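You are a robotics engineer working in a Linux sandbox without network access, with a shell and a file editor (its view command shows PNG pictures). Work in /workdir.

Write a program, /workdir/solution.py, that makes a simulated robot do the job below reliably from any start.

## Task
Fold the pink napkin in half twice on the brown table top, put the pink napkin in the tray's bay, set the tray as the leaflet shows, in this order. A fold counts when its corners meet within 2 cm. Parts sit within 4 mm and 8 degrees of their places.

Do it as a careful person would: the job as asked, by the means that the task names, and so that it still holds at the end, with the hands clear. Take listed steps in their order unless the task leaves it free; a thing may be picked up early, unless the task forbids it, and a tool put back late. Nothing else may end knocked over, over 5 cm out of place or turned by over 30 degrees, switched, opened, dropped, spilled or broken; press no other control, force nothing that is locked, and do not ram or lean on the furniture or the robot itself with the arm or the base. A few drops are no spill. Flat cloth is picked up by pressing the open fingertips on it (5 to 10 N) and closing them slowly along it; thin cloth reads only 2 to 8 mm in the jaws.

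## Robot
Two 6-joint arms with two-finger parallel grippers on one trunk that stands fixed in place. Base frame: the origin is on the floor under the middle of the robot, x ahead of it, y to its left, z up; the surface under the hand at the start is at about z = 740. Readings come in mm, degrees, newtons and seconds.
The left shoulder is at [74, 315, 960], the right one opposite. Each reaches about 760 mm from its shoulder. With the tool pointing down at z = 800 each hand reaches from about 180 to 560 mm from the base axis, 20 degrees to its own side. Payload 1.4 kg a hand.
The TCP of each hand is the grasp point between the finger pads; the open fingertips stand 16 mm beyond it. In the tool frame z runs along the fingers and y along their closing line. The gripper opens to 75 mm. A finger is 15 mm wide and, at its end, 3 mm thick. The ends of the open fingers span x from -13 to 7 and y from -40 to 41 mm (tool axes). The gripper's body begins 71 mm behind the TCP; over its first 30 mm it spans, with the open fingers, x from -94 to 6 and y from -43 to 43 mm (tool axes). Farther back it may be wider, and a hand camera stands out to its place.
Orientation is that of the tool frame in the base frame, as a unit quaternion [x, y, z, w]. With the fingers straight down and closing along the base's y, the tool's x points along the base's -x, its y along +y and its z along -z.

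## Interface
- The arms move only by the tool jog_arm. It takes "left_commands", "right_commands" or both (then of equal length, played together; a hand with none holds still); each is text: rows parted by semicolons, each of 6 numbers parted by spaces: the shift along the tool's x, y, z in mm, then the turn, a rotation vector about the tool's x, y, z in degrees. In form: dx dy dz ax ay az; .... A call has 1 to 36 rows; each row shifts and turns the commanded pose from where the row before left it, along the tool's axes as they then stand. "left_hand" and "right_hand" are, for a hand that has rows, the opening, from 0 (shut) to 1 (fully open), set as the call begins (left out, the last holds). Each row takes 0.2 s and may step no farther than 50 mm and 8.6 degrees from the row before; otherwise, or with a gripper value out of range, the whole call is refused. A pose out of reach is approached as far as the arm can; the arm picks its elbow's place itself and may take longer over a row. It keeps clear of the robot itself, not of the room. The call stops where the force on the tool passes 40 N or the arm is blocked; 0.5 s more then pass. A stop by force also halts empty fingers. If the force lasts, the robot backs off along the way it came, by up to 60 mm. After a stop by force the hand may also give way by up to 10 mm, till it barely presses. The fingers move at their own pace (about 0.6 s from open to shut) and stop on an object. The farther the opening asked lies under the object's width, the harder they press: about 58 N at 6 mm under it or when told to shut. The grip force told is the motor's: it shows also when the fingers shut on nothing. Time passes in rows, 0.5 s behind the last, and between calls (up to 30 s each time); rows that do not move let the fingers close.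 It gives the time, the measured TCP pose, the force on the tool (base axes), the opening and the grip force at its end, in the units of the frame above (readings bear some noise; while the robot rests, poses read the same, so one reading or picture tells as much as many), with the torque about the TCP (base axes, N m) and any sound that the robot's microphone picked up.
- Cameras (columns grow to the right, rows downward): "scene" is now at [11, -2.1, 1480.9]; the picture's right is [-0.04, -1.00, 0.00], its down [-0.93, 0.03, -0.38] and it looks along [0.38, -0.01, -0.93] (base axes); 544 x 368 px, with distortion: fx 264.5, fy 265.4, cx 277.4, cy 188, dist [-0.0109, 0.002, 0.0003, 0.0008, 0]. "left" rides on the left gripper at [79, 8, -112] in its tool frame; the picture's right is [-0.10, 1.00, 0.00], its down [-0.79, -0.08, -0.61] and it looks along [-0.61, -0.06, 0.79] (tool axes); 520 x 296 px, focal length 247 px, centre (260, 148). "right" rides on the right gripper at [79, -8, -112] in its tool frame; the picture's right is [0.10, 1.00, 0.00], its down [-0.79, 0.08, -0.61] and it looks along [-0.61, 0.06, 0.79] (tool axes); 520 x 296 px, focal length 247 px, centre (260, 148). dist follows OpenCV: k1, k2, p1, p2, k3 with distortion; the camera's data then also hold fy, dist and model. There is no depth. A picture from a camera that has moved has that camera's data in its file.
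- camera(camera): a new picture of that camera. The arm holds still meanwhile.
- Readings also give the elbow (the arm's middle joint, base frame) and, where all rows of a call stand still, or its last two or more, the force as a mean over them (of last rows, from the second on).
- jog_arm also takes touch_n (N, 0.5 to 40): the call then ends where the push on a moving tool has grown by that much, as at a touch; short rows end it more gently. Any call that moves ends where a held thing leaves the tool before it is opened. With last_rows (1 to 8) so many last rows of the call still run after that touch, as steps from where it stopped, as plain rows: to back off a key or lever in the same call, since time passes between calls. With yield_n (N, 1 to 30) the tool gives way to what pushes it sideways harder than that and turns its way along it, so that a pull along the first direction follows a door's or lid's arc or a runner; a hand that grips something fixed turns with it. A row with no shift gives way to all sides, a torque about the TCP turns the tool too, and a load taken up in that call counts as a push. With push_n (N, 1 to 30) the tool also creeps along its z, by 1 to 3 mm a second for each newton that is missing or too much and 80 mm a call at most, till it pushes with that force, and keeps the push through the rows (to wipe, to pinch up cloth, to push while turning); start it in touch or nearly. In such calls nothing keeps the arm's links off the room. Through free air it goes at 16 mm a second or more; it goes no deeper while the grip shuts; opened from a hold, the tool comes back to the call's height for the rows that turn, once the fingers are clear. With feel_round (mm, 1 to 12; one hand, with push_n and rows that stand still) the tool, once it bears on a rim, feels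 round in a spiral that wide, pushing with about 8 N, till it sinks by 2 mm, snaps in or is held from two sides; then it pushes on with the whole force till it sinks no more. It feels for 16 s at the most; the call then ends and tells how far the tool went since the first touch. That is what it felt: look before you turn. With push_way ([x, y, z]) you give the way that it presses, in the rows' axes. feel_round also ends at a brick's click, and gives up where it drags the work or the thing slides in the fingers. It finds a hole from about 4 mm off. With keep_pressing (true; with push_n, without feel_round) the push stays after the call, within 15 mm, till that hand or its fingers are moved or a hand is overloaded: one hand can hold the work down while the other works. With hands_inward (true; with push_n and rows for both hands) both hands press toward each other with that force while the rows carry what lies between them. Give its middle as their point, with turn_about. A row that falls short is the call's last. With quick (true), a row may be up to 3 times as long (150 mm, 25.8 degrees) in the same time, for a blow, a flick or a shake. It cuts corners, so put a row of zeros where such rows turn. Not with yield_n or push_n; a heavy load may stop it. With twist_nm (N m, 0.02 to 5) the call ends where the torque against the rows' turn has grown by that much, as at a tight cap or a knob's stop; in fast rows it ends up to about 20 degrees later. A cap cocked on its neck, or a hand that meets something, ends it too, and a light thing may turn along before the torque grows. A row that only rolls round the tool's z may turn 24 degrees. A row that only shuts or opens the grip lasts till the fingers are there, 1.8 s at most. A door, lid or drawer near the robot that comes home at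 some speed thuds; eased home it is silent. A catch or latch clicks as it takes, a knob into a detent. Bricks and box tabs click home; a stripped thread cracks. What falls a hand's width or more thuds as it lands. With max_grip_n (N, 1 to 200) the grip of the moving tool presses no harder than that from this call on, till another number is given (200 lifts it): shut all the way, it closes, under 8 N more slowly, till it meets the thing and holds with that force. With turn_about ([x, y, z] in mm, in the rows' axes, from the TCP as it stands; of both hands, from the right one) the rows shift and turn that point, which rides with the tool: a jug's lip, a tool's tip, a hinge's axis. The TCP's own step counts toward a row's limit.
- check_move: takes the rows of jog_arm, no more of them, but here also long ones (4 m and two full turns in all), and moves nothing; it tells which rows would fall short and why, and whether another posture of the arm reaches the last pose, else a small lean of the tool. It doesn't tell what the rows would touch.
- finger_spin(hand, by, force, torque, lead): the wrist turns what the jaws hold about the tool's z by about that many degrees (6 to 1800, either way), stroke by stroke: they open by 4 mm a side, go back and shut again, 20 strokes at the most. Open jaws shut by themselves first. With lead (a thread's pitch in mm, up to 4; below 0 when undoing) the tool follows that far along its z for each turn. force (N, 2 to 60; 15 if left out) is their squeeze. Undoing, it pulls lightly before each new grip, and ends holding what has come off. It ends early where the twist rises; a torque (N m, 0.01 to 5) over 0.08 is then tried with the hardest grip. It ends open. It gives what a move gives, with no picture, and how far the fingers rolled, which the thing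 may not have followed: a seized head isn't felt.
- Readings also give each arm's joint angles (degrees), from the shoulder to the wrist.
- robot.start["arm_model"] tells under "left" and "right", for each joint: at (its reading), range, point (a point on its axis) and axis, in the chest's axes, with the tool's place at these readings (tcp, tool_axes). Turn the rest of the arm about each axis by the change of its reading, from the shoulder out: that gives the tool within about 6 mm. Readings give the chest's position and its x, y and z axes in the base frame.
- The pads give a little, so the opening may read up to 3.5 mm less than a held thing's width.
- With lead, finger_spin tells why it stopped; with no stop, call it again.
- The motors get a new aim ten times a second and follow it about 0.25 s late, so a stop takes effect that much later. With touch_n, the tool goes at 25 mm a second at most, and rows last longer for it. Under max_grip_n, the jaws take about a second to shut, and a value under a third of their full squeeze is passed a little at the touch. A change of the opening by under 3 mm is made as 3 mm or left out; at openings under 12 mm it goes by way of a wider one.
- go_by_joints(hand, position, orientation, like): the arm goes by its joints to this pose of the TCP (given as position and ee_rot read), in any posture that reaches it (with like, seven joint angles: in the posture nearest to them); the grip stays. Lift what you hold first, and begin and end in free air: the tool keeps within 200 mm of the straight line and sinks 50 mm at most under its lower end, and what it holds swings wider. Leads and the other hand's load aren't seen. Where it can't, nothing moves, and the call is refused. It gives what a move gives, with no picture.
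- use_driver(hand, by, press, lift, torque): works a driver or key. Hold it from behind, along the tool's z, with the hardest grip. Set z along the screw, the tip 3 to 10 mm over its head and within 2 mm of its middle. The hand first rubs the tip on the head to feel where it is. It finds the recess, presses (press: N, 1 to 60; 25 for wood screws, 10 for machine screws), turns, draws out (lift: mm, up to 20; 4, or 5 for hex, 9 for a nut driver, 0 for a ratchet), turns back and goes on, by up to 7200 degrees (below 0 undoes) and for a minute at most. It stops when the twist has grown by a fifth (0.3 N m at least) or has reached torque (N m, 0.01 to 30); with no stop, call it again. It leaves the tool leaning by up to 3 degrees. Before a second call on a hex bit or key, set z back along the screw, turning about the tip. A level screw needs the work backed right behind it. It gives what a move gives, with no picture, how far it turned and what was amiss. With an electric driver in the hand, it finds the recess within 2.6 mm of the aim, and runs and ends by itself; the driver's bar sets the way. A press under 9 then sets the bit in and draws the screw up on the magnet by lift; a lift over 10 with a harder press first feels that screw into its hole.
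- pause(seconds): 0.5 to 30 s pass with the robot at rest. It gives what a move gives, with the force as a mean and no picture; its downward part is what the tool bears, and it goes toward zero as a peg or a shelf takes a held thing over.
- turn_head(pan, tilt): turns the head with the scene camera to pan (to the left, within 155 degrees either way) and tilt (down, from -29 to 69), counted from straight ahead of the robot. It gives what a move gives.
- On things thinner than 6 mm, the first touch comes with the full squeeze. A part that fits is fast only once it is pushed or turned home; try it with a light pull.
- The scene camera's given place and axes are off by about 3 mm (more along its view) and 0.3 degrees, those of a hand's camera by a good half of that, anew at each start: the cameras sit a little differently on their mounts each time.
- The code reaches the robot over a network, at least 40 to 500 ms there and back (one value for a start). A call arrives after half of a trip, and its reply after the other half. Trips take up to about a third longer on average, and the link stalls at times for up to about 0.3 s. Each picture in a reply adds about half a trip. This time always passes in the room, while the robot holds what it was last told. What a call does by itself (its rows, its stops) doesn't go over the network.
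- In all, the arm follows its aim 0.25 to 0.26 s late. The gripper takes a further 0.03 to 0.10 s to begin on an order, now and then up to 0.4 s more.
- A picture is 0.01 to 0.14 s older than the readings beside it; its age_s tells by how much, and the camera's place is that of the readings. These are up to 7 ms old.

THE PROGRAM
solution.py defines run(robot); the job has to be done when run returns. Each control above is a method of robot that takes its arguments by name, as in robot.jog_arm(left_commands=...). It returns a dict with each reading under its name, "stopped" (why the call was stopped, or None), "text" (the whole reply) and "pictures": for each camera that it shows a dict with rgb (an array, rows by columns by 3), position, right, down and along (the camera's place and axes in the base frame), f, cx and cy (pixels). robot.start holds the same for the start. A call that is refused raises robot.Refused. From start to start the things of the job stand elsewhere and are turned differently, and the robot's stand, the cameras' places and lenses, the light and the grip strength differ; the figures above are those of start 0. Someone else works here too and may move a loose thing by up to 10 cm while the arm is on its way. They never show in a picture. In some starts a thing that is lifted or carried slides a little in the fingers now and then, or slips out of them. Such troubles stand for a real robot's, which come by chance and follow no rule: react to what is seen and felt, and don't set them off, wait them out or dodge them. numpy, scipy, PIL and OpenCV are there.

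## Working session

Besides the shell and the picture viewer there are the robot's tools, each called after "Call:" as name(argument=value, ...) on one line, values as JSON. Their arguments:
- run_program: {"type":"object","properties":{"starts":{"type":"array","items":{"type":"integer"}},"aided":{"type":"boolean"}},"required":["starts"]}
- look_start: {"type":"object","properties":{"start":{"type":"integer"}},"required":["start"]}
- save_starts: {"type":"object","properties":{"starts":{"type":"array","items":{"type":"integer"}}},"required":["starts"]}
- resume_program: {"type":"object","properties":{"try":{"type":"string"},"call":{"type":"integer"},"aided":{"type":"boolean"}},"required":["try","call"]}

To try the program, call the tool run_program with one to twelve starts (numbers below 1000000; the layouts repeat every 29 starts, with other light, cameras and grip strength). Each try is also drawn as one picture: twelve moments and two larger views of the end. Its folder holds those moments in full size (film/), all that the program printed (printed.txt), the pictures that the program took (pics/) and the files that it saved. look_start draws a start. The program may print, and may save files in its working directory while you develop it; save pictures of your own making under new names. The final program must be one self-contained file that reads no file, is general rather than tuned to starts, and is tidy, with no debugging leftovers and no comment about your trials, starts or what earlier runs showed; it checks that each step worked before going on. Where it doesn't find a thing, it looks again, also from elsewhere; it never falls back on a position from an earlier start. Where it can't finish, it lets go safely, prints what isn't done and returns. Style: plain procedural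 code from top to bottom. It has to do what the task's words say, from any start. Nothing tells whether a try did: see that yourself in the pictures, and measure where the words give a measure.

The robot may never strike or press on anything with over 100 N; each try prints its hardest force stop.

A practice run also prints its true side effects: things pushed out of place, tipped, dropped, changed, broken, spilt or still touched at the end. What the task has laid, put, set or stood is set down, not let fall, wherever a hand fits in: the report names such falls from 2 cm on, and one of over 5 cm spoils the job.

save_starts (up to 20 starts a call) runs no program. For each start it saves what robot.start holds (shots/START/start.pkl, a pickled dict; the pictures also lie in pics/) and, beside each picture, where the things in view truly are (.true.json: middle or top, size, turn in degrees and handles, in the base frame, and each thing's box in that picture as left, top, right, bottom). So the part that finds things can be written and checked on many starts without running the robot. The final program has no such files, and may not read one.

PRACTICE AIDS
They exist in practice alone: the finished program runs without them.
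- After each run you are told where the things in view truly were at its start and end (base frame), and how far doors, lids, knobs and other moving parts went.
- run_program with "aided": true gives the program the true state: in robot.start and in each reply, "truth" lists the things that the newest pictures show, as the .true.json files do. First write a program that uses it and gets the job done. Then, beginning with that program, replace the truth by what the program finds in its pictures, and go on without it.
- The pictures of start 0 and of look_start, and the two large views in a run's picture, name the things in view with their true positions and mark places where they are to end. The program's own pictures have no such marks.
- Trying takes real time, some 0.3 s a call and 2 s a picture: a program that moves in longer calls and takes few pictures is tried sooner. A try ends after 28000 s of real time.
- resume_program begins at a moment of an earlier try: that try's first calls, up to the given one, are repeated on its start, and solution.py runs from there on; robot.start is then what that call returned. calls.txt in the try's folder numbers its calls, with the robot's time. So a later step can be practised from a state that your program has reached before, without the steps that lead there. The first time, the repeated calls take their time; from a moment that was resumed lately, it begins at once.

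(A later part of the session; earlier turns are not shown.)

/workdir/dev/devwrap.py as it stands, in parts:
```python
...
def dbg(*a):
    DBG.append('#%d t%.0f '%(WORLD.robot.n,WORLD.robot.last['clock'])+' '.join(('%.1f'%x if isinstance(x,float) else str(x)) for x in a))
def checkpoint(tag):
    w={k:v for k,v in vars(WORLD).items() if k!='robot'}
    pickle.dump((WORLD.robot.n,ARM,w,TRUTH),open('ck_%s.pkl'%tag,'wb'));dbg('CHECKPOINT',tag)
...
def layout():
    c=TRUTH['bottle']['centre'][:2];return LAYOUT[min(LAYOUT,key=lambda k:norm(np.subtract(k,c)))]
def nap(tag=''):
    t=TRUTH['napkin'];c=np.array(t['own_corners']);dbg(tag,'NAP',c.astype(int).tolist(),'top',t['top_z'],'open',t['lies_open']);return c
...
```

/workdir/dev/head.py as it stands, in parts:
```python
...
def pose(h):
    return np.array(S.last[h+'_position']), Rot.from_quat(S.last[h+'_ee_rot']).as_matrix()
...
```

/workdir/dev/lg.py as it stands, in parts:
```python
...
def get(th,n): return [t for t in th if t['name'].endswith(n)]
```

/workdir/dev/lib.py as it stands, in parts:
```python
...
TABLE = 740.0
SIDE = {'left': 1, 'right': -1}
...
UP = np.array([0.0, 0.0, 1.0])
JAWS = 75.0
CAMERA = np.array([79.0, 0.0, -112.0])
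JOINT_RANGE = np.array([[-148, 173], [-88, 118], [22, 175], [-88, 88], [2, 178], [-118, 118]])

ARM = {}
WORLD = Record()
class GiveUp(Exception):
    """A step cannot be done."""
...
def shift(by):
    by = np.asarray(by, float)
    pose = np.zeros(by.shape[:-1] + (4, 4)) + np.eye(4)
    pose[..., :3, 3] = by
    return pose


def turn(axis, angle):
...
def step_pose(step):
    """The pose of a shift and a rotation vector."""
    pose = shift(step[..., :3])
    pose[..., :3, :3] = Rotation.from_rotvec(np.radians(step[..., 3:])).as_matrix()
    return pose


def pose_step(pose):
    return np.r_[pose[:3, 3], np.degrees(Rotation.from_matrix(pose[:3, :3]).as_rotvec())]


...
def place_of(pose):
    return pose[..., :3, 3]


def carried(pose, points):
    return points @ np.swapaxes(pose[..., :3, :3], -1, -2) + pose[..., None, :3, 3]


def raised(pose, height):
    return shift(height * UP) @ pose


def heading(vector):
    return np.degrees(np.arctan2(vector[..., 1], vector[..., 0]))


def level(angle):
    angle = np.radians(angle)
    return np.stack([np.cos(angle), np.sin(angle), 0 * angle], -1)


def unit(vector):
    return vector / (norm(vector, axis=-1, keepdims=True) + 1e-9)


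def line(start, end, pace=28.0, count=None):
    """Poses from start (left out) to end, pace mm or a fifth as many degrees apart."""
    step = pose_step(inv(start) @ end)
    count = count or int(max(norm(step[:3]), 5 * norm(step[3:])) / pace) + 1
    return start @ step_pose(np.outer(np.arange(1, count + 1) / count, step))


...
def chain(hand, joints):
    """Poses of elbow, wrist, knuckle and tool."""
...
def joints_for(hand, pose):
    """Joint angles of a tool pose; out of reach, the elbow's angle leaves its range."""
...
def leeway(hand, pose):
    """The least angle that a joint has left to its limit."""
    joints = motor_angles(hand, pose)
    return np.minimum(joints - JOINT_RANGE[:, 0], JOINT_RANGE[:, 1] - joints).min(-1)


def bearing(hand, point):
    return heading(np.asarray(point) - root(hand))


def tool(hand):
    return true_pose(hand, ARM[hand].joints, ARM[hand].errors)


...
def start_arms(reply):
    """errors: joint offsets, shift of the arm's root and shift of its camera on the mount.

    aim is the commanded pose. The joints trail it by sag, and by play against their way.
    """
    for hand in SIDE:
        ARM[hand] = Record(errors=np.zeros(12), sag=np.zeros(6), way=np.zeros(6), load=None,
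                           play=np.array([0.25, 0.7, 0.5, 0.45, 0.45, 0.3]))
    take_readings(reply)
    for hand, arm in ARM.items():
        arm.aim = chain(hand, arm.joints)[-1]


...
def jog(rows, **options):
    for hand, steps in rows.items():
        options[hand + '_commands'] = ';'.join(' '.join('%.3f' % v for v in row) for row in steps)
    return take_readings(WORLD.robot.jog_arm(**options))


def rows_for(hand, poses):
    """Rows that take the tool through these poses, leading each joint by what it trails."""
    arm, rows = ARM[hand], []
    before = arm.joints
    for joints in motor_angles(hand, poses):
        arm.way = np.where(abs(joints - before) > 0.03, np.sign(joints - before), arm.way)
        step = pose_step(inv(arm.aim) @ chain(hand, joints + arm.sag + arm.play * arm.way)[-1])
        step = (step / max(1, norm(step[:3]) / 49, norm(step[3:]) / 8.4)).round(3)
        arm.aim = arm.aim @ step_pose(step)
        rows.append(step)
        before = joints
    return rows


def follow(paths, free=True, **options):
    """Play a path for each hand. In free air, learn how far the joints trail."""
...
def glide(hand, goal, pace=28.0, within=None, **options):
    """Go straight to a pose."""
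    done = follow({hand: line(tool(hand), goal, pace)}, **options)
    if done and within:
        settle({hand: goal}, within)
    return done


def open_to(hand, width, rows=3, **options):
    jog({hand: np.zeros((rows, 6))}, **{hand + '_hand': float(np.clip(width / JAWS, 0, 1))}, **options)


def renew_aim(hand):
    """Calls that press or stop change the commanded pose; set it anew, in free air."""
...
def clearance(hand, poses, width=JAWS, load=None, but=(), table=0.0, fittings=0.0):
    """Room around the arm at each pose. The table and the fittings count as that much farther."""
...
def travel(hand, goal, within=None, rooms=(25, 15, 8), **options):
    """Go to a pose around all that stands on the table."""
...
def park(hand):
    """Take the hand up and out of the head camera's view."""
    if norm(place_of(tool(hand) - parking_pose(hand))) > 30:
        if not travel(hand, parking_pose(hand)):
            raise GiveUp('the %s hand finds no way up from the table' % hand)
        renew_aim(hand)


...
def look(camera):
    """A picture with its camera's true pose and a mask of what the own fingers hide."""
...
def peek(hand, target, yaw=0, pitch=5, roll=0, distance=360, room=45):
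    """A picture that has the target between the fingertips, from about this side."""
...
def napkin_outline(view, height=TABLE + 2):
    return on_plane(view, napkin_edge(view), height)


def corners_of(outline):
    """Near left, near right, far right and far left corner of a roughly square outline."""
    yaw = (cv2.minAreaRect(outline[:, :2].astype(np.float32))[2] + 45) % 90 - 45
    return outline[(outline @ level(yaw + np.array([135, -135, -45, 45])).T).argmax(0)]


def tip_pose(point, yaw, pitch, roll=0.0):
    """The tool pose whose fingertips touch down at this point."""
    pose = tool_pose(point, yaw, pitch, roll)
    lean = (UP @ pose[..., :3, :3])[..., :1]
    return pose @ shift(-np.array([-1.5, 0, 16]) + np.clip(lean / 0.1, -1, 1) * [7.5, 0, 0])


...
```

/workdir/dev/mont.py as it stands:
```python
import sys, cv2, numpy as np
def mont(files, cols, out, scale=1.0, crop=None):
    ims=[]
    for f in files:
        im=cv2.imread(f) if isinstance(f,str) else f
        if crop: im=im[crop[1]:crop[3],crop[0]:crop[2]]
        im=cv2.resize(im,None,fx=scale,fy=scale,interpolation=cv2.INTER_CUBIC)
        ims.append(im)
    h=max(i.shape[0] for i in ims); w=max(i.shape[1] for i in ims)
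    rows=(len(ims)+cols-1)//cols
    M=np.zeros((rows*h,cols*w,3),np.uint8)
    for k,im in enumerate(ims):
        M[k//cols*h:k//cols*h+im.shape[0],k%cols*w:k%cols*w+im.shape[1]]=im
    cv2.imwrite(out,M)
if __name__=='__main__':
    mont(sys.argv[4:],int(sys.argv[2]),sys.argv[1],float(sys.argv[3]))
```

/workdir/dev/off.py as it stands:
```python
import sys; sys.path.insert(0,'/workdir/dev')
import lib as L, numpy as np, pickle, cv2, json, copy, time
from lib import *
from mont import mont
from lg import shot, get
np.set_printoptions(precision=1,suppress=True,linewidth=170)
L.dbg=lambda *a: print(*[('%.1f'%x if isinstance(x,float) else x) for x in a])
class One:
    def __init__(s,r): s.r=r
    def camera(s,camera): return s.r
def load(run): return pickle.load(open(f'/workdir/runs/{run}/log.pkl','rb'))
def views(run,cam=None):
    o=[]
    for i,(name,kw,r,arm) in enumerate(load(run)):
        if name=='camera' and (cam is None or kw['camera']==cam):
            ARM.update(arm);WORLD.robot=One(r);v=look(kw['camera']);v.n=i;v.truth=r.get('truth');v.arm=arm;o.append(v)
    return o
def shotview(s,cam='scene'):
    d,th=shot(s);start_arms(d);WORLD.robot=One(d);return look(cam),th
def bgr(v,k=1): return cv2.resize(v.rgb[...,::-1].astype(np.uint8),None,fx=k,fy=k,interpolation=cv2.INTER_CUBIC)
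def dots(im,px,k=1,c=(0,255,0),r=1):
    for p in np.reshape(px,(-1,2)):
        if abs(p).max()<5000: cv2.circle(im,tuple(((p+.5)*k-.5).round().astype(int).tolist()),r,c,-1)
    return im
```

View /workdir/dev/m.png

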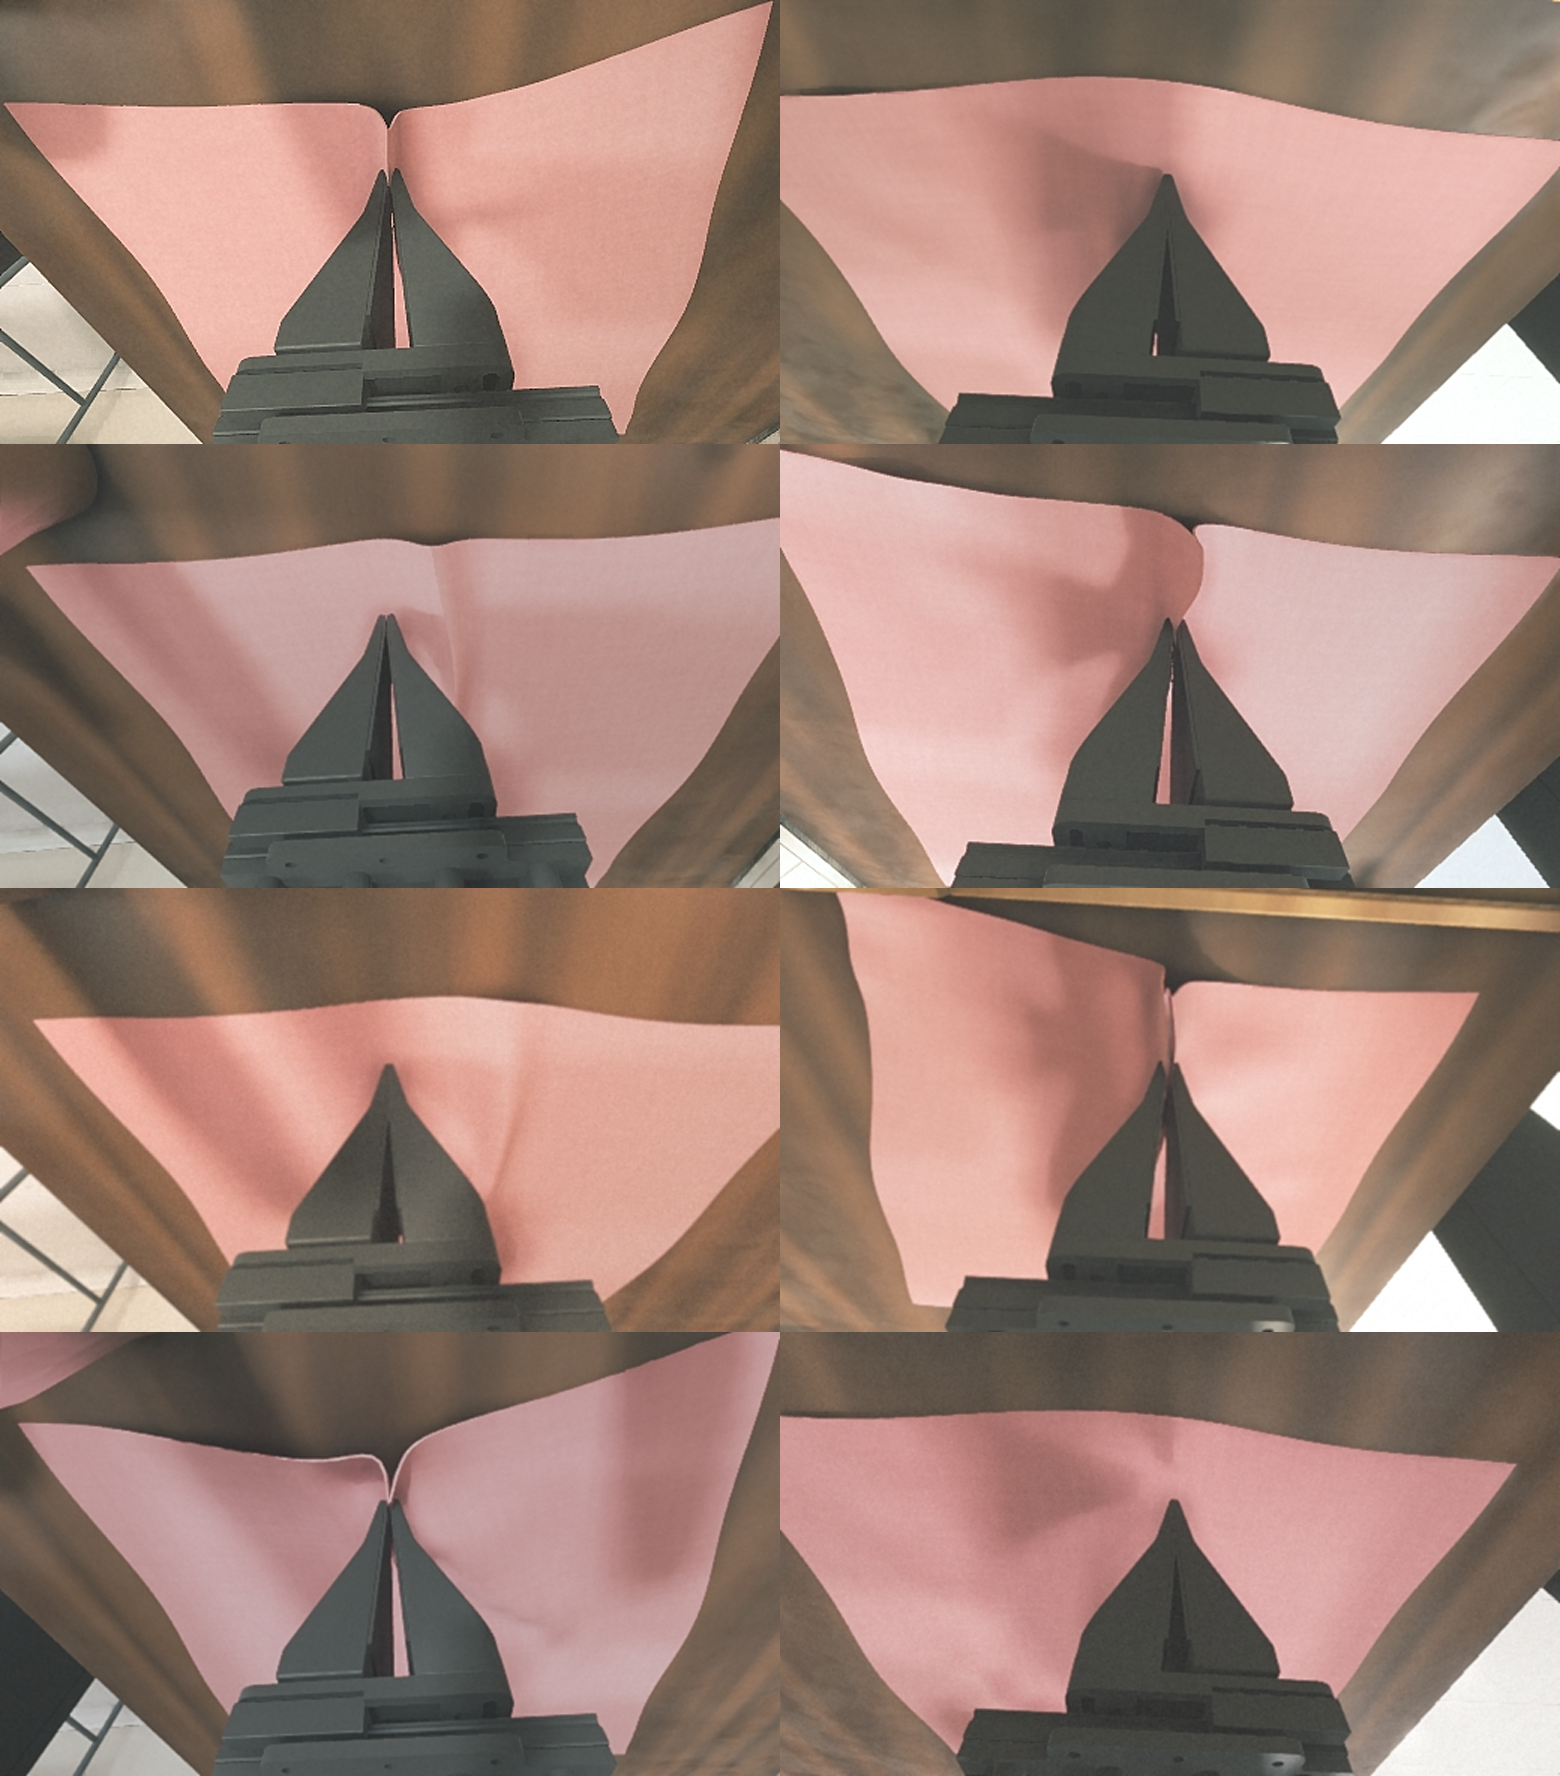

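```bash
cd /workdir/runs; sed -n '1,6p;38,62p' 014_start2/calls.txt | cut -c1-170; cd ../dev; python3 - <<'E'
from off import *
Lg=load('014_start2')
for i in (41,52,53,54,55,56,58):
    n,kw,r,a=Lg[i]; print(i,n,[k for k in r.keys() if 'left' not in k and 'right' not in k],[t['name'] for t in r.get('truth',[])])
    for t in r.get('truth',[]):
        if 'napkin' in t['name']: print('   ',t.get('own_corners'),t['top_z'])
print(Lg[54][2]['text'])
print([t for t in Lg[58][2]['truth'] if 'napkin' in t['name']])
E
```

```text
1 4.6 s jog_arm
2 5.4 s go_by_joints
3 6.2 s go_by_joints
4 7.3 s turn_head
5 7.3 s camera
6 12.6 s jog_arm
38 73.9 s jog_arm
39 73.9 s camera
40 81.9 s jog_arm
41 82.7 s go_by_joints
42 82.8 s camera
43 84.2 s jog_arm
44 93.7 s jog_arm
45 95.1 s jog_arm
46 100.9 s jog_arm
47 102.1 s jog_arm
48 103.0 s jog_arm
49 104.0 s jog_arm
50 105.0 s jog_arm
51 106.0 s jog_arm
52 107.0 s jog_arm
53 109.5 s jog_arm
54 114.1 s jog_arm
55 116.1 s jog_arm
56 116.9 s go_by_joints
57 117.7 s go_by_joints
58 117.8 s camera
59 117.9 s camera
41 go_by_joints ['stopped', 'text', 'clock', 'chest position', 'chest axes', 'head pan, tilt', 'truth', 'pictures'] ['pink napkin', 'brown table top', "tray's bay", 'toasting flute', 'copper bottle sleeve', 'slim vase', 'toasting flute', 'small sparkling wine bottle', 'silk rose', 'rose block', 'oak toast tray']
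    [[290.0, 119.0, 741.0], [295.0, -205.0, 741.0], [618.0, -205.0, 742.0], [613.0, 117.0, 741.0]] 742.0
52 jog_arm ['stopped', 'text', 'clock', 'chest position', 'chest axes', 'head pan, tilt', 'truth', 'pictures'] ['pink napkin', 'brown table top', "tray's bay", 'toasting flute', 'copper bottle sleeve', 'slim vase', 'toasting flute', 'small sparkling wine bottle', 'silk rose', 'oak toast tray', 'rose block', 'leaflet']
    [[290.0, 119.0, 741.0], [295.0, -205.0, 741.0], [618.0, -205.0, 742.0], [613.0, 117.0, 741.0]] 742.0
53 jog_arm ['stopped', 'text', 'clock', 'chest position', 'chest axes', 'head pan, tilt', 'truth', 'pictures'] ['pink napkin', 'brown table top', "tray's bay", 'toasting flute', 'copper bottle sleeve', 'slim vase', 'toasting flute', 'small sparkling wine bottle', 'silk rose', 'oak toast tray', 'rose block', 'leaflet']
    [[290.0, 119.0, 741.0], [295.0, -205.0, 741.0], [618.0, -205.0, 742.0], [613.0, 117.0, 741.0]] 742.0
54 jog_arm ['stopped', 'text', 'clock', 'chest position', 'chest axes', 'head pan, tilt', 'truth', 'pictures'] ['pink napkin', 'brown table top', "tray's bay", 'toasting flute', 'copper bottle sleeve', 'slim vase', 'toasting flute', 'small sparkling wine bottle', 'silk rose', 'oak toast tray', 'rose block', 'leaflet']
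    [[313.0, 123.0, 741.0], [307.0, -200.0, 741.0], [626.0, -189.0, 742.0], [585.0, 130.0, 741.0]] 755.0
55 jog_arm ['stopped', 'text', 'clock', 'chest position', 'chest axes', 'head pan, tilt', 'truth', 'pictures'] ['pink napkin', 'brown table top', "tray's bay", 'toasting flute', 'copper bottle sleeve', 'slim vase', 'toasting flute', 'small sparkling wine bottle', 'silk rose', 'oak toast tray', 'rose block', 'leaflet']
    [[310.0, 124.0, 741.0], [307.0, -200.0, 741.0], [626.0, -188.0, 742.0], [584.0, 132.0, 741.0]] 767.0
56 go_by_joints ['stopped', 'text', 'clock', 'chest position', 'chest axes', 'head pan, tilt', 'truth', 'pictures'] ['pink napkin', 'brown table top', "tray's bay", 'toasting flute', 'copper bottle sleeve', 'slim vase', 'toasting flute', 'small sparkling wine bottle', 'silk rose', 'oak toast tray', 'rose block', 'leaflet']
    [[310.0, 124.0, 741.0], [307.0, -200.0, 741.0], [626.0, -188.0, 742.0], [584.0, 132.0, 741.0]] 767.0
58 camera ['stopped', 'text', 'taken', 'truth', 'pictures'] ['pink napkin', 'brown table top', "tray's bay", 'toasting flute', 'copper bottle sleeve', 'slim vase', 'toasting flute', 'small sparkling wine bottle', 'silk rose', 'oak toast tray', 'rose block', 'leaflet']
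    [[310.0, 124.0, 741.0], [307.0, -200.0, 741.0], [626.0, -188.0, 742.0], [584.0, 132.0, 741.0]] 767.0
clock: 114.1
left_position: [457.5, 78.3, 756.0]
left_ee_rot: [0.722, 0.692, -0.003, 0.008]
left_ft_force: [-0.5, -0.6, 8.2]
left_mean force: [-1.69, -0.07, 7.81]
left_ft_torque: [0.06, 0.0, 0.02]
left_gripper_width: 1.7
left_grasp_force: 60.2
left_joint angles: [33.7, 57.8, 0.0, 70.3, 51.2, 89.4, -58.7]
left_elbow: [263.0, 165.1, 1101.0]
right_position: [459.8, -159.7, 756.7]
right_ee_rot: [-0.704, 0.709, -0.011, 0.039]
right_ft_force: [-2.7, 0.1, 8.0]
right_mean force: [-2.57, -0.48, 7.86]
right_ft_torque: [0.03, 0.05, 0.0]
right_gripper_width: 0.0
right_grasp_force: 44.6
right_joint angles: [24.6, 46.9, 0.0, 91.2, 37.3, 89.7, -64.9]
right_elbow: [254.0, -211.0, 1139.8]
left joints allow a turn about the tool's z of: [50.0, -180.0]
right joints allow a turn about the tool's z of: [190.0, -50.0]
chest position: [-0.4, -0.0, 959.9]
chest axes: [[1.0, 0.0, 0.0003], [0.0, 1.0, 0.0], [-0.0003, 0.0, 1.0]]
head pan, tilt: [0.0, 59.9]
[{'name': 'pink napkin', 'centre': [462.0, -41.0, 742.0], 'corners': [[584.0, 132.0, 741.0], [310.0, 124.0, 741.0], [307.0, -200.0, 741.0], [626.0, -188.0, 742.0]], 'top_z': 767.0, 'own_corners': [[310.0, 124.0, 741.0], [307.0, -200.0, 741.0], [626.0, -188.0, 742.0], [584.0, 132.0, 741.0]], 'lies_open': 0.96}]
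```

```bash
cd /workdir/dev; cat > build.sh <<'E'
#!/bin/bash
# build.sh            -> final
# [CK=checkpoint.pkl] build.sh dev [exp]  -> with the logging wrapper (and an experiment)
cd /workdir/dev
cat src/*.py > lib.py
if [ "$1" = dev ]; then shift
  { cat lib.py; if [ -n "$CK" ]; then echo "CK='$(base64 -w0 ../runs/$CK)'"; else echo "CK=None"; fi; cat devwrap.py "$@"; } > ../solution.py
else grep -v '# DEV$' lib.py > ../solution.py; fi
python3 -m py_compile ../solution.py
E
cat >> devwrap.py <<'E'
def restore():
    import base64
    n,arm,w,t=pickle.loads(base64.b64decode(CK));ARM.update(arm);vars(WORLD).update(w);TRUTH.update(t);WORLD.robot.n=n
E
cat > x4.py <<'E'

def press(hands,force,rows,**o):
    before={h:tool(h) for h in hands}
    r=jog({h:np.zeros((rows,6)) for h in hands},push_n=force,**o)
    for h in hands: ARM[h].aim=raised(ARM[h].aim,tool(h)[2,3]-before[h][2,3])
def C(): return np.array(TRUTH['napkin']['own_corners'])
def trial(h,w,force,tilt,inset=37,steps=(0,)):
    c=C();a,b=c[1],c[2];fwd=unit(b-a);lft=np.cross(UP,fwd);p=(a+b)/2+inset*lft;p[2]=TABLE+1
    g=tip_pose(p,heading(fwd)+90,0);g=g@shift([0,0,16])@turn(X,tilt)@shift([0,0,-16])
    open_to(h,w)
    if norm(place_of(tool(h)-g))>80: travel(h,raised(g,25))
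    glide(h,raised(g,7),pace=10,within=1.5)
    press([h],force,10);s='w%d F%d tilt%.1f | P %s '%(w,force,tilt,pose_step(inv(g)@tool(h))[[1,2,3]])
    for k in steps:
        press([h],force,12,**{h+'_hand':k/JAWS})
        d=(C()-c)@fwd
        s+='| w%.1f %s near%.0f far%.0f top%.0f '%(ARM[h].width,pose_step(inv(g)@tool(h))[[1,2,3]],d[1],d[2],TRUTH['napkin']['top_z']-740)
        if len(steps)>1: look(h)
    dbg(s)
    press([h],force,12,**{h+'_hand':w/JAWS})
    ARM[h].aim=raised(ARM[h].aim,-force/0.7)
    follow({h:line(tool(h),raised(g,20),count=5)},free=False);renew_aim(h)
    d=(C()-c)@fwd;dbg('     after near%.0f far%.0f top%.0f len %.0f'%(d[1],d[2],TRUTH['napkin']['top_z']-740,norm(C()[2]-C()[1])))
def body(robot):
    restore()
    trial('right',45,7,0,steps=(33,22,12,0))
    for w,f,t in ((45,7,-3),(45,7,3),(45,7,-1.5),(45,7,1.5),(45,10,0),(45,4,0),(60,10,-1),(30,10,0)): trial('right',w,f,t)
E
CK=014_start2/ck_cal.pkl ./build.sh dev x4.py
```

```text
(no output)
```

Call:
resume_program(try="014_start2", call=41, aided=true)

```text
start 2: the program ran to its end; ended at 245 s after 80 calls; force stops 0; side effects: toast napkin is still touched; picture: runs/015_start2/film.png
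truly, at the start (base frame, mm): pink napkin middle [458.0, -47.0, 740.0], its own corners [[290.0, 119.0, 741.0], [295.0, -205.0, 741.0], [618.0, -205.0, 742.0], [613.0, 117.0, 741.0]], 100% lying open; brown table top top [640.0, -50.0, 740.0], turned -90.0 degrees; tray's bay top [415.0, -375.0, 748.0], turned -90.0 degrees; toasting flute middle [422.0, 195.0, 799.0], turned 22.0 degrees; copper bottle sleeve middle [312.0, 185.0, 762.0], turned -170.0 degrees; slim vase middle [331.0, 293.0, 782.0], turned 145.0 degrees; toasting flute middle [482.0, 460.0, 799.0], turned -135.0 degrees; small sparkling wine bottle middle [583.0, 229.0, 832.0], turned 134.0 degrees; silk rose middle [473.0, 407.0, 749.0], turned -99.0 degrees; rose block middle [460.0, 335.0, 761.0], turned -90.0 degrees; oak toast tray middle [450.0, -375.0, 754.0], turned -90.0 degrees
truly, at the end (base frame, mm): pink napkin middle [476.0, -62.0, 742.0], its own corners [[292.0, 72.0, 741.0], [370.0, -237.0, 741.0], [611.0, -217.0, 742.0], [613.0, 107.0, 741.0]], 92% lying open; brown table top top [640.0, -50.0, 740.0], turned -90.0 degrees; toasting flute middle [422.0, 195.0, 799.0], turned 22.0 degrees; copper bottle sleeve middle [312.0, 185.0, 762.0], turned -170.0 degrees; slim vase middle [331.0, 293.0, 782.0], turned 145.0 degrees; toasting flute middle [482.0, 460.0, 799.0], turned -135.0 degrees; small sparkling wine bottle middle [583.0, 229.0, 832.0], turned 134.0 degrees; silk rose middle [473.0, 407.0, 749.0], turned -99.0 degrees; oak toast tray middle [450.0, -375.0, 754.0], turned -90.0 degrees; leaflet middle [853.0, -99.0, 873.0], turned -98.0 degrees; rose block middle [460.0, 335.0, 761.0], turned -90.0 degrees
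```

```bash
cd /workdir/runs/015_start2; cat dbg.txt; ls pics; cd ../../dev; python3 mont.py m.png 2 1.3 $(ls ../runs/015_start2/pics/*right.png | tail -4)
```

```text
#53 t106 w45 F7 tilt0.0 | P [0.7 1.3 0. ] | w31.2 [-2.   1.6  0.2] near11 far-6 top13 | w21.4 [-2.1  1.7  0.2] near18 far-11 top16 | w11.6 [-2.2  1.8  0.3] near25 far-17 top17 | w1.7 [-2.2  1.7  0.3] near27 far-19 top17 
#56 t112      after near12 far-6 top13 len 305
#60 t121 w45 F7 tilt-3.0 | P [ 0.9  0.1 -0.3] | w1.7 [-2.   1.3  0.3] near17 far-10 top17 
#63 t126      after near14 far6 top17 len 297
#68 t136 w45 F7 tilt3.0 | P [-6.3 -0.7  1.9] | w1.7 [-7.6  1.7  2. ] near22 far1 top16 
#71 t142      after near0 far1 top15 len 298
#75 t151 w45 F7 tilt-1.5 | P [ 0.2  0.9 -0.3] | w1.7 [-5.4  1.5  1.1] near18 far-4 top17 
#78 t157      after near9 far15 top14 len 305
#87 t170 w45 F7 tilt1.5 | P [-0.5  0.9 -0.2] | w1.7 [-4.1  1.9  0.6] near22 far-3 top16 
#90 t176      after near7 far-3 top15 len 295
#95 t186 w45 F10 tilt0.0 | P [-2.2  1.8 -0.4] | w2.0 [-9.2  2.5  1. ] near34 far-12 top25 
#98 t191      after near7 far-9 top21 len 279
#103 t201 w45 F4 tilt0.0 | P [-8.2 -0.   1.9] | w2.0 [-9.7  0.8  2.1] near16 far-3 top24 
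#106 t207      after near8 far-3 top24 len 268
#110 t219 w60 F10 tilt-1.0 | P [-1.9  1.4  0.1] | w6.1 [-10.6   2.3   1.6] near34 far-13 top33 
#113 t225      after near7 far-6 top29 len 255
#118 t240 w30 F10 tilt0.0 | P [-9.8  0.9  1.7] | w2.8 [-12.    2.5   2. ] near22 far-5 top28 
#121 t245      after near10 far-3 top29 len 242
061_right.json
061_right.png
063_right.json
063_right.png
066_right.json
066_right.png
068_right.json
068_right.png
```

View /workdir/dev/m.png

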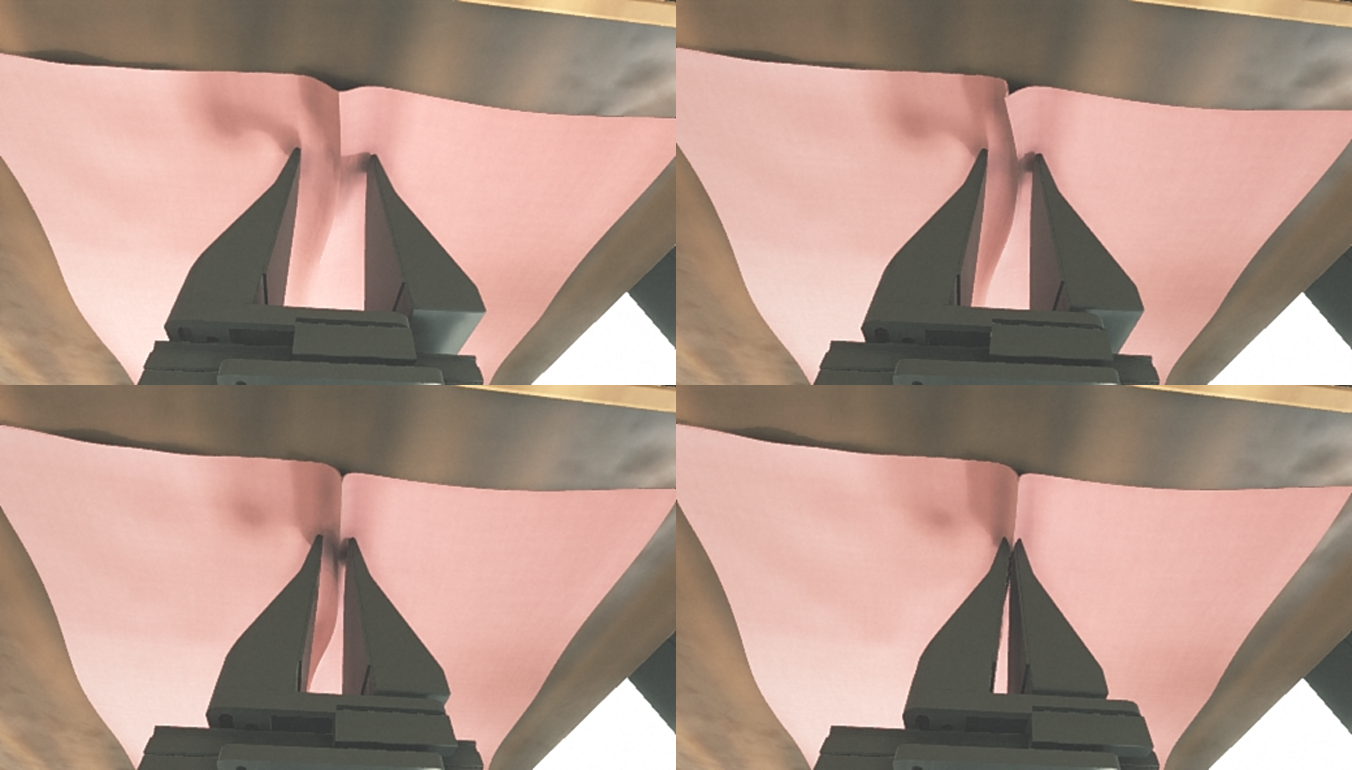

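```bash
cd /workdir/dev; cat > t_k.py <<'E'
from off import *
def jac(hand,q):
    T=chain(hand,q)[-1];J=[]
    for k in range(6):
        d=np.zeros(6);d[k]=0.01
        T2=chain(hand,q+d)[-1]
        J.append(np.r_[(T2[:3,3]-T[:3,3])/1000,Rotation.from_matrix(T2[:3,:3]@T[:3,:3].T).as_rotvec()]/np.radians(0.01))
    return np.array(J)
import glob
for run in ['014_start2','014_start23','014_start48','014_start11']:
  for h in SIDE:
    D=[];T=[]
    for name,kw,r,arm in load(run)[:50]:
        if name=='jog_arm' and h+'_commands' in kw and 'push_n' not in kw:
            a=arm[h];pose=shift(r[h+'_position']);pose[:3,:3]=Rotation.from_quat(r[h+'_ee_rot']).as_matrix()
            q=joints_for(h,pose);D.append(joints_for(h,a.aim)-q)
            T.append(-jac(h,q)@np.r_[r[h+'_ft_force'],r[h+'_ft_torque']])
    D=np.array(D);T=np.array(T)
    print(run,h,len(D),' '.join('%.2f(%.2f)'%(np.polyfit(D[:,k],T[:,k],1)[0],np.corrcoef(D[:,k],T[:,k])[0,1]) for k in range(6)))
np.set_printoptions(precision=2)
print(np.c_[D,T])
E
python3 t_k.py
```

```text
014_start2 left 14 0.07(0.14) -0.13(-0.50) 0.62(0.75) -0.28(-0.41) -0.02(-0.16) 0.00(0.03)
014_start2 right 14 0.07(0.14) -0.06(-0.20) 0.47(0.62) -0.22(-0.39) -0.03(-0.17) 0.05(0.40)
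014_start23 left 16 0.08(0.14) -0.10(-0.28) 0.63(0.72) -0.22(-0.35) 0.02(0.12) 0.06(0.47)
014_start23 right 14 0.43(0.60) 0.07(0.26) 0.25(0.46) -0.17(-0.45) -0.04(-0.15) 0.07(0.48)
014_start48 left 16 0.08(0.13) -0.07(-0.25) 0.61(0.81) -0.28(-0.36) -0.00(-0.02) 0.04(0.32)
014_start48 right 12 0.07(0.16) 0.09(0.21) 0.42(0.79) -0.08(-0.26) 0.05(0.20) 0.02(0.28)
014_start11 left 15 0.33(0.37) -0.09(-0.18) 0.69(0.73) -0.02(-0.03) -0.05(-0.21) 0.08(0.56)
014_start11 right 14 0.22(0.27) -0.17(-0.74) 0.44(0.50) -0.17(-0.30) -0.04(-0.22) 0.10(0.61)
[[-0.11  0.26 -0.47 -0.48 -0.43 -0.28 -0.13 -0.32 -0.7  -0.32  0.09 -0.04]
 [ 0.03  0.3  -0.12  0.49 -0.44 -0.66 -0.21 -0.1  -0.5  -0.45  0.08 -0.02]
 [-0.08  0.66 -0.57  0.3  -0.62 -0.36 -0.19 -0.14 -0.51 -0.38  0.07 -0.08]
 [ 0.31 -0.75  0.55 -0.56  0.4   0.68  0.11 -0.03  0.22  0.18 -0.05  0.06]
 [ 0.16  0.48 -0.37  0.43  0.41  0.5   0.06 -0.38 -0.9  -0.61 -0.    0.09]
 [-0.38  0.28 -0.21  0.45 -0.71 -0.6  -0.02 -0.08 -0.28 -0.21  0.   -0.04]
 [ 0.11  0.86 -1.07  1.01 -0.49  0.52  0.06 -0.17 -0.4  -0.28 -0.06  0.01]
 [ 0.04 -0.72 -0.17  0.09  0.4   0.2   0.27  0.05  0.51  0.38 -0.05 -0.06]
 [-0.09  0.31 -1.14  0.3  -0.36 -0.31  0.14 -0.05 -0.23 -0.18 -0.09  0.02]
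 [-0.05 -0.08  0.05 -0.08 -0.06 -0.04 -0.1   0.06  0.09  0.04  0.08 -0.01]
 [ 0.19  1.2  -1.36  1.31 -0.4  -0.44  0.22 -0.13 -0.54 -0.43 -0.1  -0.09]
 [ 0.04  0.45 -0.09 -1.   -0.36 -0.33 -0.09 -0.26 -0.68 -0.53  0.04 -0.09]
 [-0.22 -1.35  0.44 -0.48  0.3   0.21 -0.04  0.25  0.75  0.57 -0.03  0.14]
 [-0.24 -1.05 -0.43  0.35 -0.25 -0.26  0.16  0.08  0.27  0.21 -0.1   0.04]]
```

```bash
cd /workdir/dev; cat > x5.py <<'E'

def body(robot):
    restore()
    for h,p,yaw,pitch in (('right',[450,-150,741],90,0),('right',[520,-150,741],20,30),('left',[400,0,741],-90,0)):
        g=tip_pose(p,yaw,pitch);open_to(h,45);travel(h,raised(g,25));glide(h,raised(g,4),pace=8)
        for k in range(6):
            d=-UP@ARM[h].aim[:3,:3]*4
            ARM[h].aim=ARM[h].aim@shift(d)
            jog({h:[np.r_[d,0,0,0]]+[np.zeros(6)]*3})
            dbg('K',h,pose_step(inv(g)@tool(h)))
        glide(h,raised(g,25),free=False)
        if h=='right' and pitch: park(h)
E
CK=014_start2/ck_cal.pkl ./build.sh dev x5.py
```

```text
(no output)
```

Call:
resume_program(try="014_start2", call=41, aided=false)

```text
start 2: the program ran to its end; ended at 139 s after 32 calls; force stops 0; side effects: none; picture: runs/016_start2/film.png
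truly, at the start (base frame, mm): pink napkin middle [458.0, -47.0, 740.0], its own corners [[290.0, 119.0, 741.0], [295.0, -205.0, 741.0], [618.0, -205.0, 742.0], [613.0, 117.0, 741.0]], 100% lying open; brown table top top [640.0, -50.0, 740.0], turned -90.0 degrees; tray's bay top [415.0, -375.0, 748.0], turned -90.0 degrees; toasting flute middle [422.0, 195.0, 799.0], turned 22.0 degrees; copper bottle sleeve middle [312.0, 185.0, 762.0], turned -170.0 degrees; slim vase middle [331.0, 293.0, 782.0], turned 145.0 degrees; toasting flute middle [482.0, 460.0, 799.0], turned -135.0 degrees; small sparkling wine bottle middle [583.0, 229.0, 832.0], turned 134.0 degrees; silk rose middle [473.0, 407.0, 749.0], turned -99.0 degrees; rose block middle [460.0, 335.0, 761.0], turned -90.0 degrees; oak toast tray middle [450.0, -375.0, 754.0], turned -90.0 degrees
truly, at the end (base frame, mm): pink napkin middle [466.0, -46.0, 740.0], its own corners [[291.0, 112.0, 741.0], [310.0, -210.0, 741.0], [629.0, -199.0, 742.0], [614.0, 123.0, 741.0]], 100% lying open; tray's bay top [415.0, -375.0, 748.0], turned -90.0 degrees; toasting flute middle [422.0, 195.0, 799.0], turned 22.0 degrees; copper bottle sleeve middle [312.0, 185.0, 762.0], turned -170.0 degrees; toasting flute middle [482.0, 460.0, 799.0], turned -135.0 degrees; small sparkling wine bottle middle [583.0, 229.0, 832.0], turned 134.0 degrees; silk rose middle [473.0, 407.0, 749.0], turned -99.0 degrees; rose block middle [460.0, 335.0, 761.0], turned -90.0 degrees; oak toast tray middle [450.0, -375.0, 754.0], turned -90.0 degrees
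```

```bash
cd /workdir/dev; cat ../runs/016_start2/dbg.txt; cat > t_k2.py <<'E'
from off import *
exec(open('t_k.py').read().split('import glob')[0])
np.set_printoptions(precision=2)
for name,kw,r,arm in load('016_start2'):
  for h in SIDE:
    if name=='jog_arm' and kw.get(h+'_commands','').count(';')==3 and h+'_mean force' in r:
        a=arm[h];pose=shift(r[h+'_position']);pose[:3,:3]=Rotation.from_quat(r[h+'_ee_rot']).as_matrix()
        q=joints_for(h,pose);J=jac(h,q)
        print(h[0],np.array(r[h+'_mean force']),joints_for(h,a.aim)-q-a.sag,'lever',J[:5,2],J[1:4,0])
E
python3 t_k2.py
```

```text
#45 t92 K right [ 0.5  1.  -2.   0.   0.4 -0.5]
#46 t94 K right [ 0.4  0.6  0.4  0.   0.4 -0.6]
#47 t95 K right [ 0.8  0.5  0.8  0.2  0.4 -0.5]
#48 t96 K right [ 1.3  0.5  1.1  0.1  0.5 -0.5]
#49 t98 K right [ 1.8  0.3  1.5  0.1  0.5 -0.4]
#50 t99 K right [ 1.2  0.8  2.   0.2  0.6 -0.5]
#55 t108 K right [-0.8 -1.2 -2.2  0.3 -0.   0.2]
#56 t109 K right [-1.7 -1.3  0.3  0.3 -0.5  0.2]
#57 t111 K right [-3.5 -1.6  1.6  0.2 -1.2  0.2]
#58 t112 K right [-5.6 -1.7  3.5  0.2 -1.9  0.2]
#59 t114 K right [-8.  -1.8  5.   0.3 -2.6  0.3]
#60 t115 K right [-10.4  -1.7   6.8   0.4  -3.3   0.2]
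#67 t131 K left [ 0.2  1.7  0.1  0.2 -0.  -0.7]
#68 t132 K left [-0.2  2.3  0.7  0.1 -0.1 -0.7]
#69 t134 K left [-0.2  2.5  0.9  0.  -0.2 -0.7]
#70 t135 K left [-0.2  2.4  1.1  0.  -0.2 -0.7]
#71 t136 K left [-0.4  2.2  1.5  0.1 -0.1 -0.7]
#72 t138 K left [-0.4  2.2  1.7  0.1 -0.1 -0.7]
r [-0.26  0.13  0.69] [ 0.1   0.8   0.35 -0.44  0.3  -0.41] lever [ 0.   -0.4  -0.21  0.    0.04] [-0.18 -0.34 -0.21]
r [-0.73 -0.08  3.92] [ 0.11  0.94  0.5  -0.72  0.3  -0.32] lever [ 0.   -0.4  -0.21  0.    0.04] [-0.18 -0.34 -0.21]
r [-0.66  0.19  4.72] [ 0.14  1.53  0.36 -1.03  0.23 -0.37] lever [ 0.   -0.4  -0.21  0.    0.04] [-0.18 -0.34 -0.21]
r [-1.83 -0.35  5.87] [ 0.2   1.97  0.49 -1.71  0.2  -0.31] lever [ 0.   -0.4  -0.2   0.    0.04] [-0.18 -0.34 -0.21]
r [-2.05  0.21  7.75] [ 0.27  2.46  0.55 -2.26  0.2  -0.32] lever [ 0.   -0.4  -0.2   0.    0.04] [-0.18 -0.34 -0.21]
r [-3.29 -0.4   9.86] [ 0.11  2.99  0.47 -2.67  0.08 -0.39] lever [ 0.   -0.4  -0.2   0.    0.04] [-0.18 -0.34 -0.21]
r [-0.59 -0.32  0.82] [-0.14  1.    0.36 -0.66  0.39  0.22] lever [ 0.   -0.46 -0.29 -0.1  -0.  ] [-0.18 -0.37 -0.21]
r [-0.66  0.08  2.44] [-0.12  1.22  0.41 -0.45  0.45  0.24] lever [ 0.   -0.47 -0.29 -0.1  -0.  ] [-0.18 -0.37 -0.21]
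r [-1.02 -0.07  3.87] [-0.07  1.69  0.35 -0.23  0.52  0.31] lever [ 0.   -0.47 -0.29 -0.1  -0.  ] [-0.18 -0.37 -0.21]
r [-1.56 -0.3   5.  ] [-0.05  2.06  0.32  0.15  0.55  0.35] lever [ 0.   -0.47 -0.29 -0.11 -0.  ] [-0.18 -0.37 -0.21]
r [-1.43 -0.38  5.03] [-0.05  2.47  0.34  0.43  0.54  0.25] lever [ 0.   -0.47 -0.3  -0.11 -0.  ] [-0.18 -0.37 -0.21]
r [-2.1  -0.95  6.63] [-0.11  2.86  0.34  0.79  0.42  0.28] lever [ 0.   -0.48 -0.3  -0.11 -0.  ] [-0.18 -0.37 -0.21]
l [-2.14  1.92  0.26] [-0.28  0.62 -0.27 -0.96 -0.64  0.32] lever [ 0.   -0.44 -0.21  0.03  0.03] [-0.14 -0.23 -0.17]
l [-1.61  1.41  3.33] [-0.26  0.91 -0.02 -1.39 -0.64  0.34] lever [ 0.   -0.44 -0.21  0.03  0.03] [-0.14 -0.23 -0.17]
l [-1.87  0.96  3.46] [-0.24  1.41 -0.07 -1.72 -0.64  0.35] lever [ 0.   -0.44 -0.21  0.03  0.03] [-0.14 -0.23 -0.17]
l [-2.05  0.66  4.97] [-0.25  1.84 -0.01 -2.21 -0.64  0.34] lever [ 0.   -0.44 -0.21  0.03  0.03] [-0.14 -0.23 -0.17]
l [-2.31  0.89  6.49] [-0.28  2.11  0.32 -2.93 -0.64  0.31] lever [ 0.   -0.44 -0.21  0.03  0.03] [-0.14 -0.23 -0.17]
l [-2.11  1.27  8.35] [-0.28  2.54  0.39 -3.43 -0.64  0.31] lever [ 0.   -0.44 -0.21  0.03  0.03] [-0.14 -0.23 -0.17]
```

```bash
cd /workdir/dev; cat > build.sh <<'E'
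#!/bin/bash
# build.sh            -> final
# [CK="glob of checkpoints"] build.sh dev [exp]  -> with the logging wrapper (and an experiment)
cd /workdir/dev
cat src/*.py > lib.py
if [ "$1" = dev ]; then shift
  { cat lib.py; echo "CK=["; if [ -n "$CK" ]; then (cd ../runs; for f in $CK; do echo "'$(base64 -w0 $f)',"; done); fi; echo "]"; cat devwrap.py "$@"; } > ../solution.py
else grep -v '# DEV$' lib.py > ../solution.py; fi
python3 -m py_compile ../solution.py
E
python3 - <<'E'
import re
s=open('devwrap.py').read()
s=s[:s.index('def restore')]+'''def restore():
    import base64
    st=WORLD.robot.start;cks=[pickle.loads(base64.b64decode(c)) for c in CK]
    n,arm,w,t=min(cks,key=lambda c:sum(norm(place_of(chain(h,c[1][h].joints)[-1])-st[h+'_position']) for h in SIDE) if 'left_position' in st else 0)
    for a in arm.values():
        if not hasattr(a,'lead'): a.lead=np.zeros(6)
    ARM.update(arm);vars(WORLD).update(w);TRUTH.update(t);WORLD.robot.n=n
'''
open('devwrap.py','w').write(s)
s=open('src/10_core.py').read()
s=s.replace("JOINT_RANGE = np","JOINT_STIFFNESS = np.array([1.4, 1.4, 1.4, 0.19, 0.19, 0.19])  # N m a degree\nJOINT_RANGE = np")
s=s.replace("""    aim is the commanded pose. The joints trail it by sag, and by play against their way.
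""","""    aim is the commanded pose. The joints trail it by sag, by play against their way,
    and by lead where the hand pushes or carries.
""")
s=s.replace("way=np.zeros(6), load=None,\n                           play=","way=np.zeros(6), lead=np.zeros(6),\n                           load=None, play=")
s=s.replace("""        step = pose_step(inv(arm.aim) @ chain(hand, joints + arm.sag + arm.play * arm.way)[-1])
""","""        aim = chain(hand, joints + arm.sag + arm.play * arm.way + arm.lead)[-1]
        step = pose_step(inv(arm.aim) @ aim)
""")
s=s.replace('''def rows_for(hand''','''def lead_for(hand, force, point):
    """How far the soft joints must be led to push with this force at a point of the tool."""
    joints = ARM[hand].joints + 0.01 * np.eye(7, 6)
    places = place_of(chain(hand, joints)[-1] @ shift(point))
    return (places[:6] - places[6]) @ force / np.radians(10) / JOINT_STIFFNESS


def rows_for(hand''')
open('src/10_core.py','w').write(s)
E
cat > x3.py <<'E'

def pinch2(G,w,force=7):
    for h,g in G.items():
        open_to(h,w)
        if not travel(h,raised(g,28),within=2): raise GiveUp('no way')
    follow({h:line(tool(h),raised(g,8),count=4) for h,g in G.items()})
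    follow({h:line(raised(g,8),raised(g,-3),count=4) for h,g in G.items()},free=False)
    s=''
    for h,g in G.items(): s+='touch %s '%pose_step(inv(g)@tool(h))[:5];ARM[h].lead=lead_for(h,-force*UP,[0,0,16])
    follow({h:[raised(g,-3)] for h,g in G.items()},free=False)
    for h,g in G.items(): s+='pressed %s %s'%(pose_step(inv(g)@tool(h))[:5],ARM[h].force)
    dbg(s)
    for _ in range(2):
        jog({h:np.zeros((14,6)) for h in G},push_n=force,**{h+'_hand':0.0 for h in G})
        if all(ARM[h].squeeze>15 and ARM[h].width<12 for h in G): break
    for h,g in G.items(): dbg('closed',pose_step(inv(g)@tool(h))[:5],ARM[h].force,ARM[h].width,ARM[h].squeeze);ARM[h].lead=np.zeros(6)
    follow({h:line(tool(h),raised(g,20),count=6) for h,g in G.items()},free=False)
    dbg('up',[pose_step(inv(g)@tool(h))[:5] for h,g in G.items()])
    for h in G: renew_aim(h)
    dbg('lifted',[(ARM[h].width,ARM[h].squeeze) for h in G]);nap()
    return all(ARM[h].width>.8 for h in G)
def leaning(pose,toward,angle):
    "body leans toward a level direction, about the fingertips"
    tip=carried(pose,np.array([[0,0,16.]]))[0]
    return shift(tip)@step_pose(np.r_[0,0,0,np.cross(UP,toward)*angle])@shift(-tip)@pose
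def lay(ends,toward,hang,tilt,w,extra=35):
    "ends: upright poses with the tips on the table at the end of the lay"
    tops={h:leaning(shift((hang+15)*UP-(hang+extra)*toward)@e,toward,25) for h,e in ends.items()}
    ups={h:raised(tool(h),TABLE+hang+25-tool(h)[2,3]) for h in ends}
    ups={h:leaning(u,-level(bearing(h,place_of(u))) if len(ends)==1 else toward,20) for h,u in ups.items()}
    lows={h:leaning(raised(e,6),toward,tilt) for h,e in ends.items()}
    P={h:np.concatenate([line(tool(h),ups[h],count=14),line(ups[h],tops[h],count=12)]) for h in ends}
    Q={h:line(tops[h],lows[h],count=24) for h in ends}
    for h in ends: dbg(h,'clear',clearance(h,P[h],3,table=30).min(),clearance(h,Q[h],3,table=30).min(),leeway(h,P[h]).min(),leeway(h,Q[h]).min())
    follow(P);look('scene');nap('hang')
    for h in SIDE: look(h)
    follow(Q);look('scene');nap('laid')
    for h in SIDE: look(h)
    jog({h:np.zeros((3,6)) for h in ends},**{h+'_hand':18/JAWS for h in ends})
    follow({h:np.concatenate([line(tool(h),raised(lows[h],5)@shift([0,0,-45]),count=8),[raised(lows[h],25)@shift([0,0,-50])]]) for h in ends})
    for h in ends: look(h)
    for h in ends: park(h)
def gaps():
    T=nap();d=norm(T[:,None,:2]-T[None,:,:2],axis=-1);dbg('GAPS',d[np.triu_indices(4,1)].round())
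def seen():
    C=corners_of(napkin_outline(look('scene')));fwd=unit(C[2]+C[3]-C[0]-C[1]);lft=unit(C[0]+C[3]-C[1]-C[2])
    dbg('seen',C[:,:2].round().tolist());C[:,2]=TABLE+1;return C,fwd,lft
def body(robot):
    restore()
    w={2:45,23:60,19:45,11:36}[layout()]
    C=nap('start');C[:,2]=TABLE+1;fwd=unit(C[2]+C[3]-C[0]-C[1]);lft=unit(C[0]+C[3]-C[1]-C[2]);mid=C.mean(0)
    G={h:tip_pose(mid+s*125*lft,heading(fwd)-90*s,0) for h,s in SIDE.items()}
    if not pinch2(G,w): return
    xf=max(WORLD.table_front+40,345)+w/2
    lay({h:tip_pose([xf,mid[1]+s*125,TABLE],-90*s,0) for h,s in SIDE.items()},np.array([-1.,0,0]),162-w/2,45,w)
    checkpoint('fold1');C,fwd,lft=seen();gaps();mid=C.mean(0)+UP
    h='right'
    p=[p for p in range(0,31,5) if leeway(h,tip_pose(mid,heading(lft)-90,p))>5][0];dbg('pitch',p)
    peek('left',mid+40*UP,0,20,0,360,30)
    if not pinch2({h:tip_pose(mid,heading(lft)-90,p)},w): return
    lay({h:tip_pose([mid[0],mid[1]-70,TABLE],0,p)},np.array([0,-1.,0]),162-w/2,45,w)
    peek('left',mid,0,5,0,300,30);park('left')
    checkpoint('fold2');C,fwd,lft=seen();gaps()
E
CK="014*/ck_cal.pkl" ./build.sh dev x3.py
```

```text
(no output)
```

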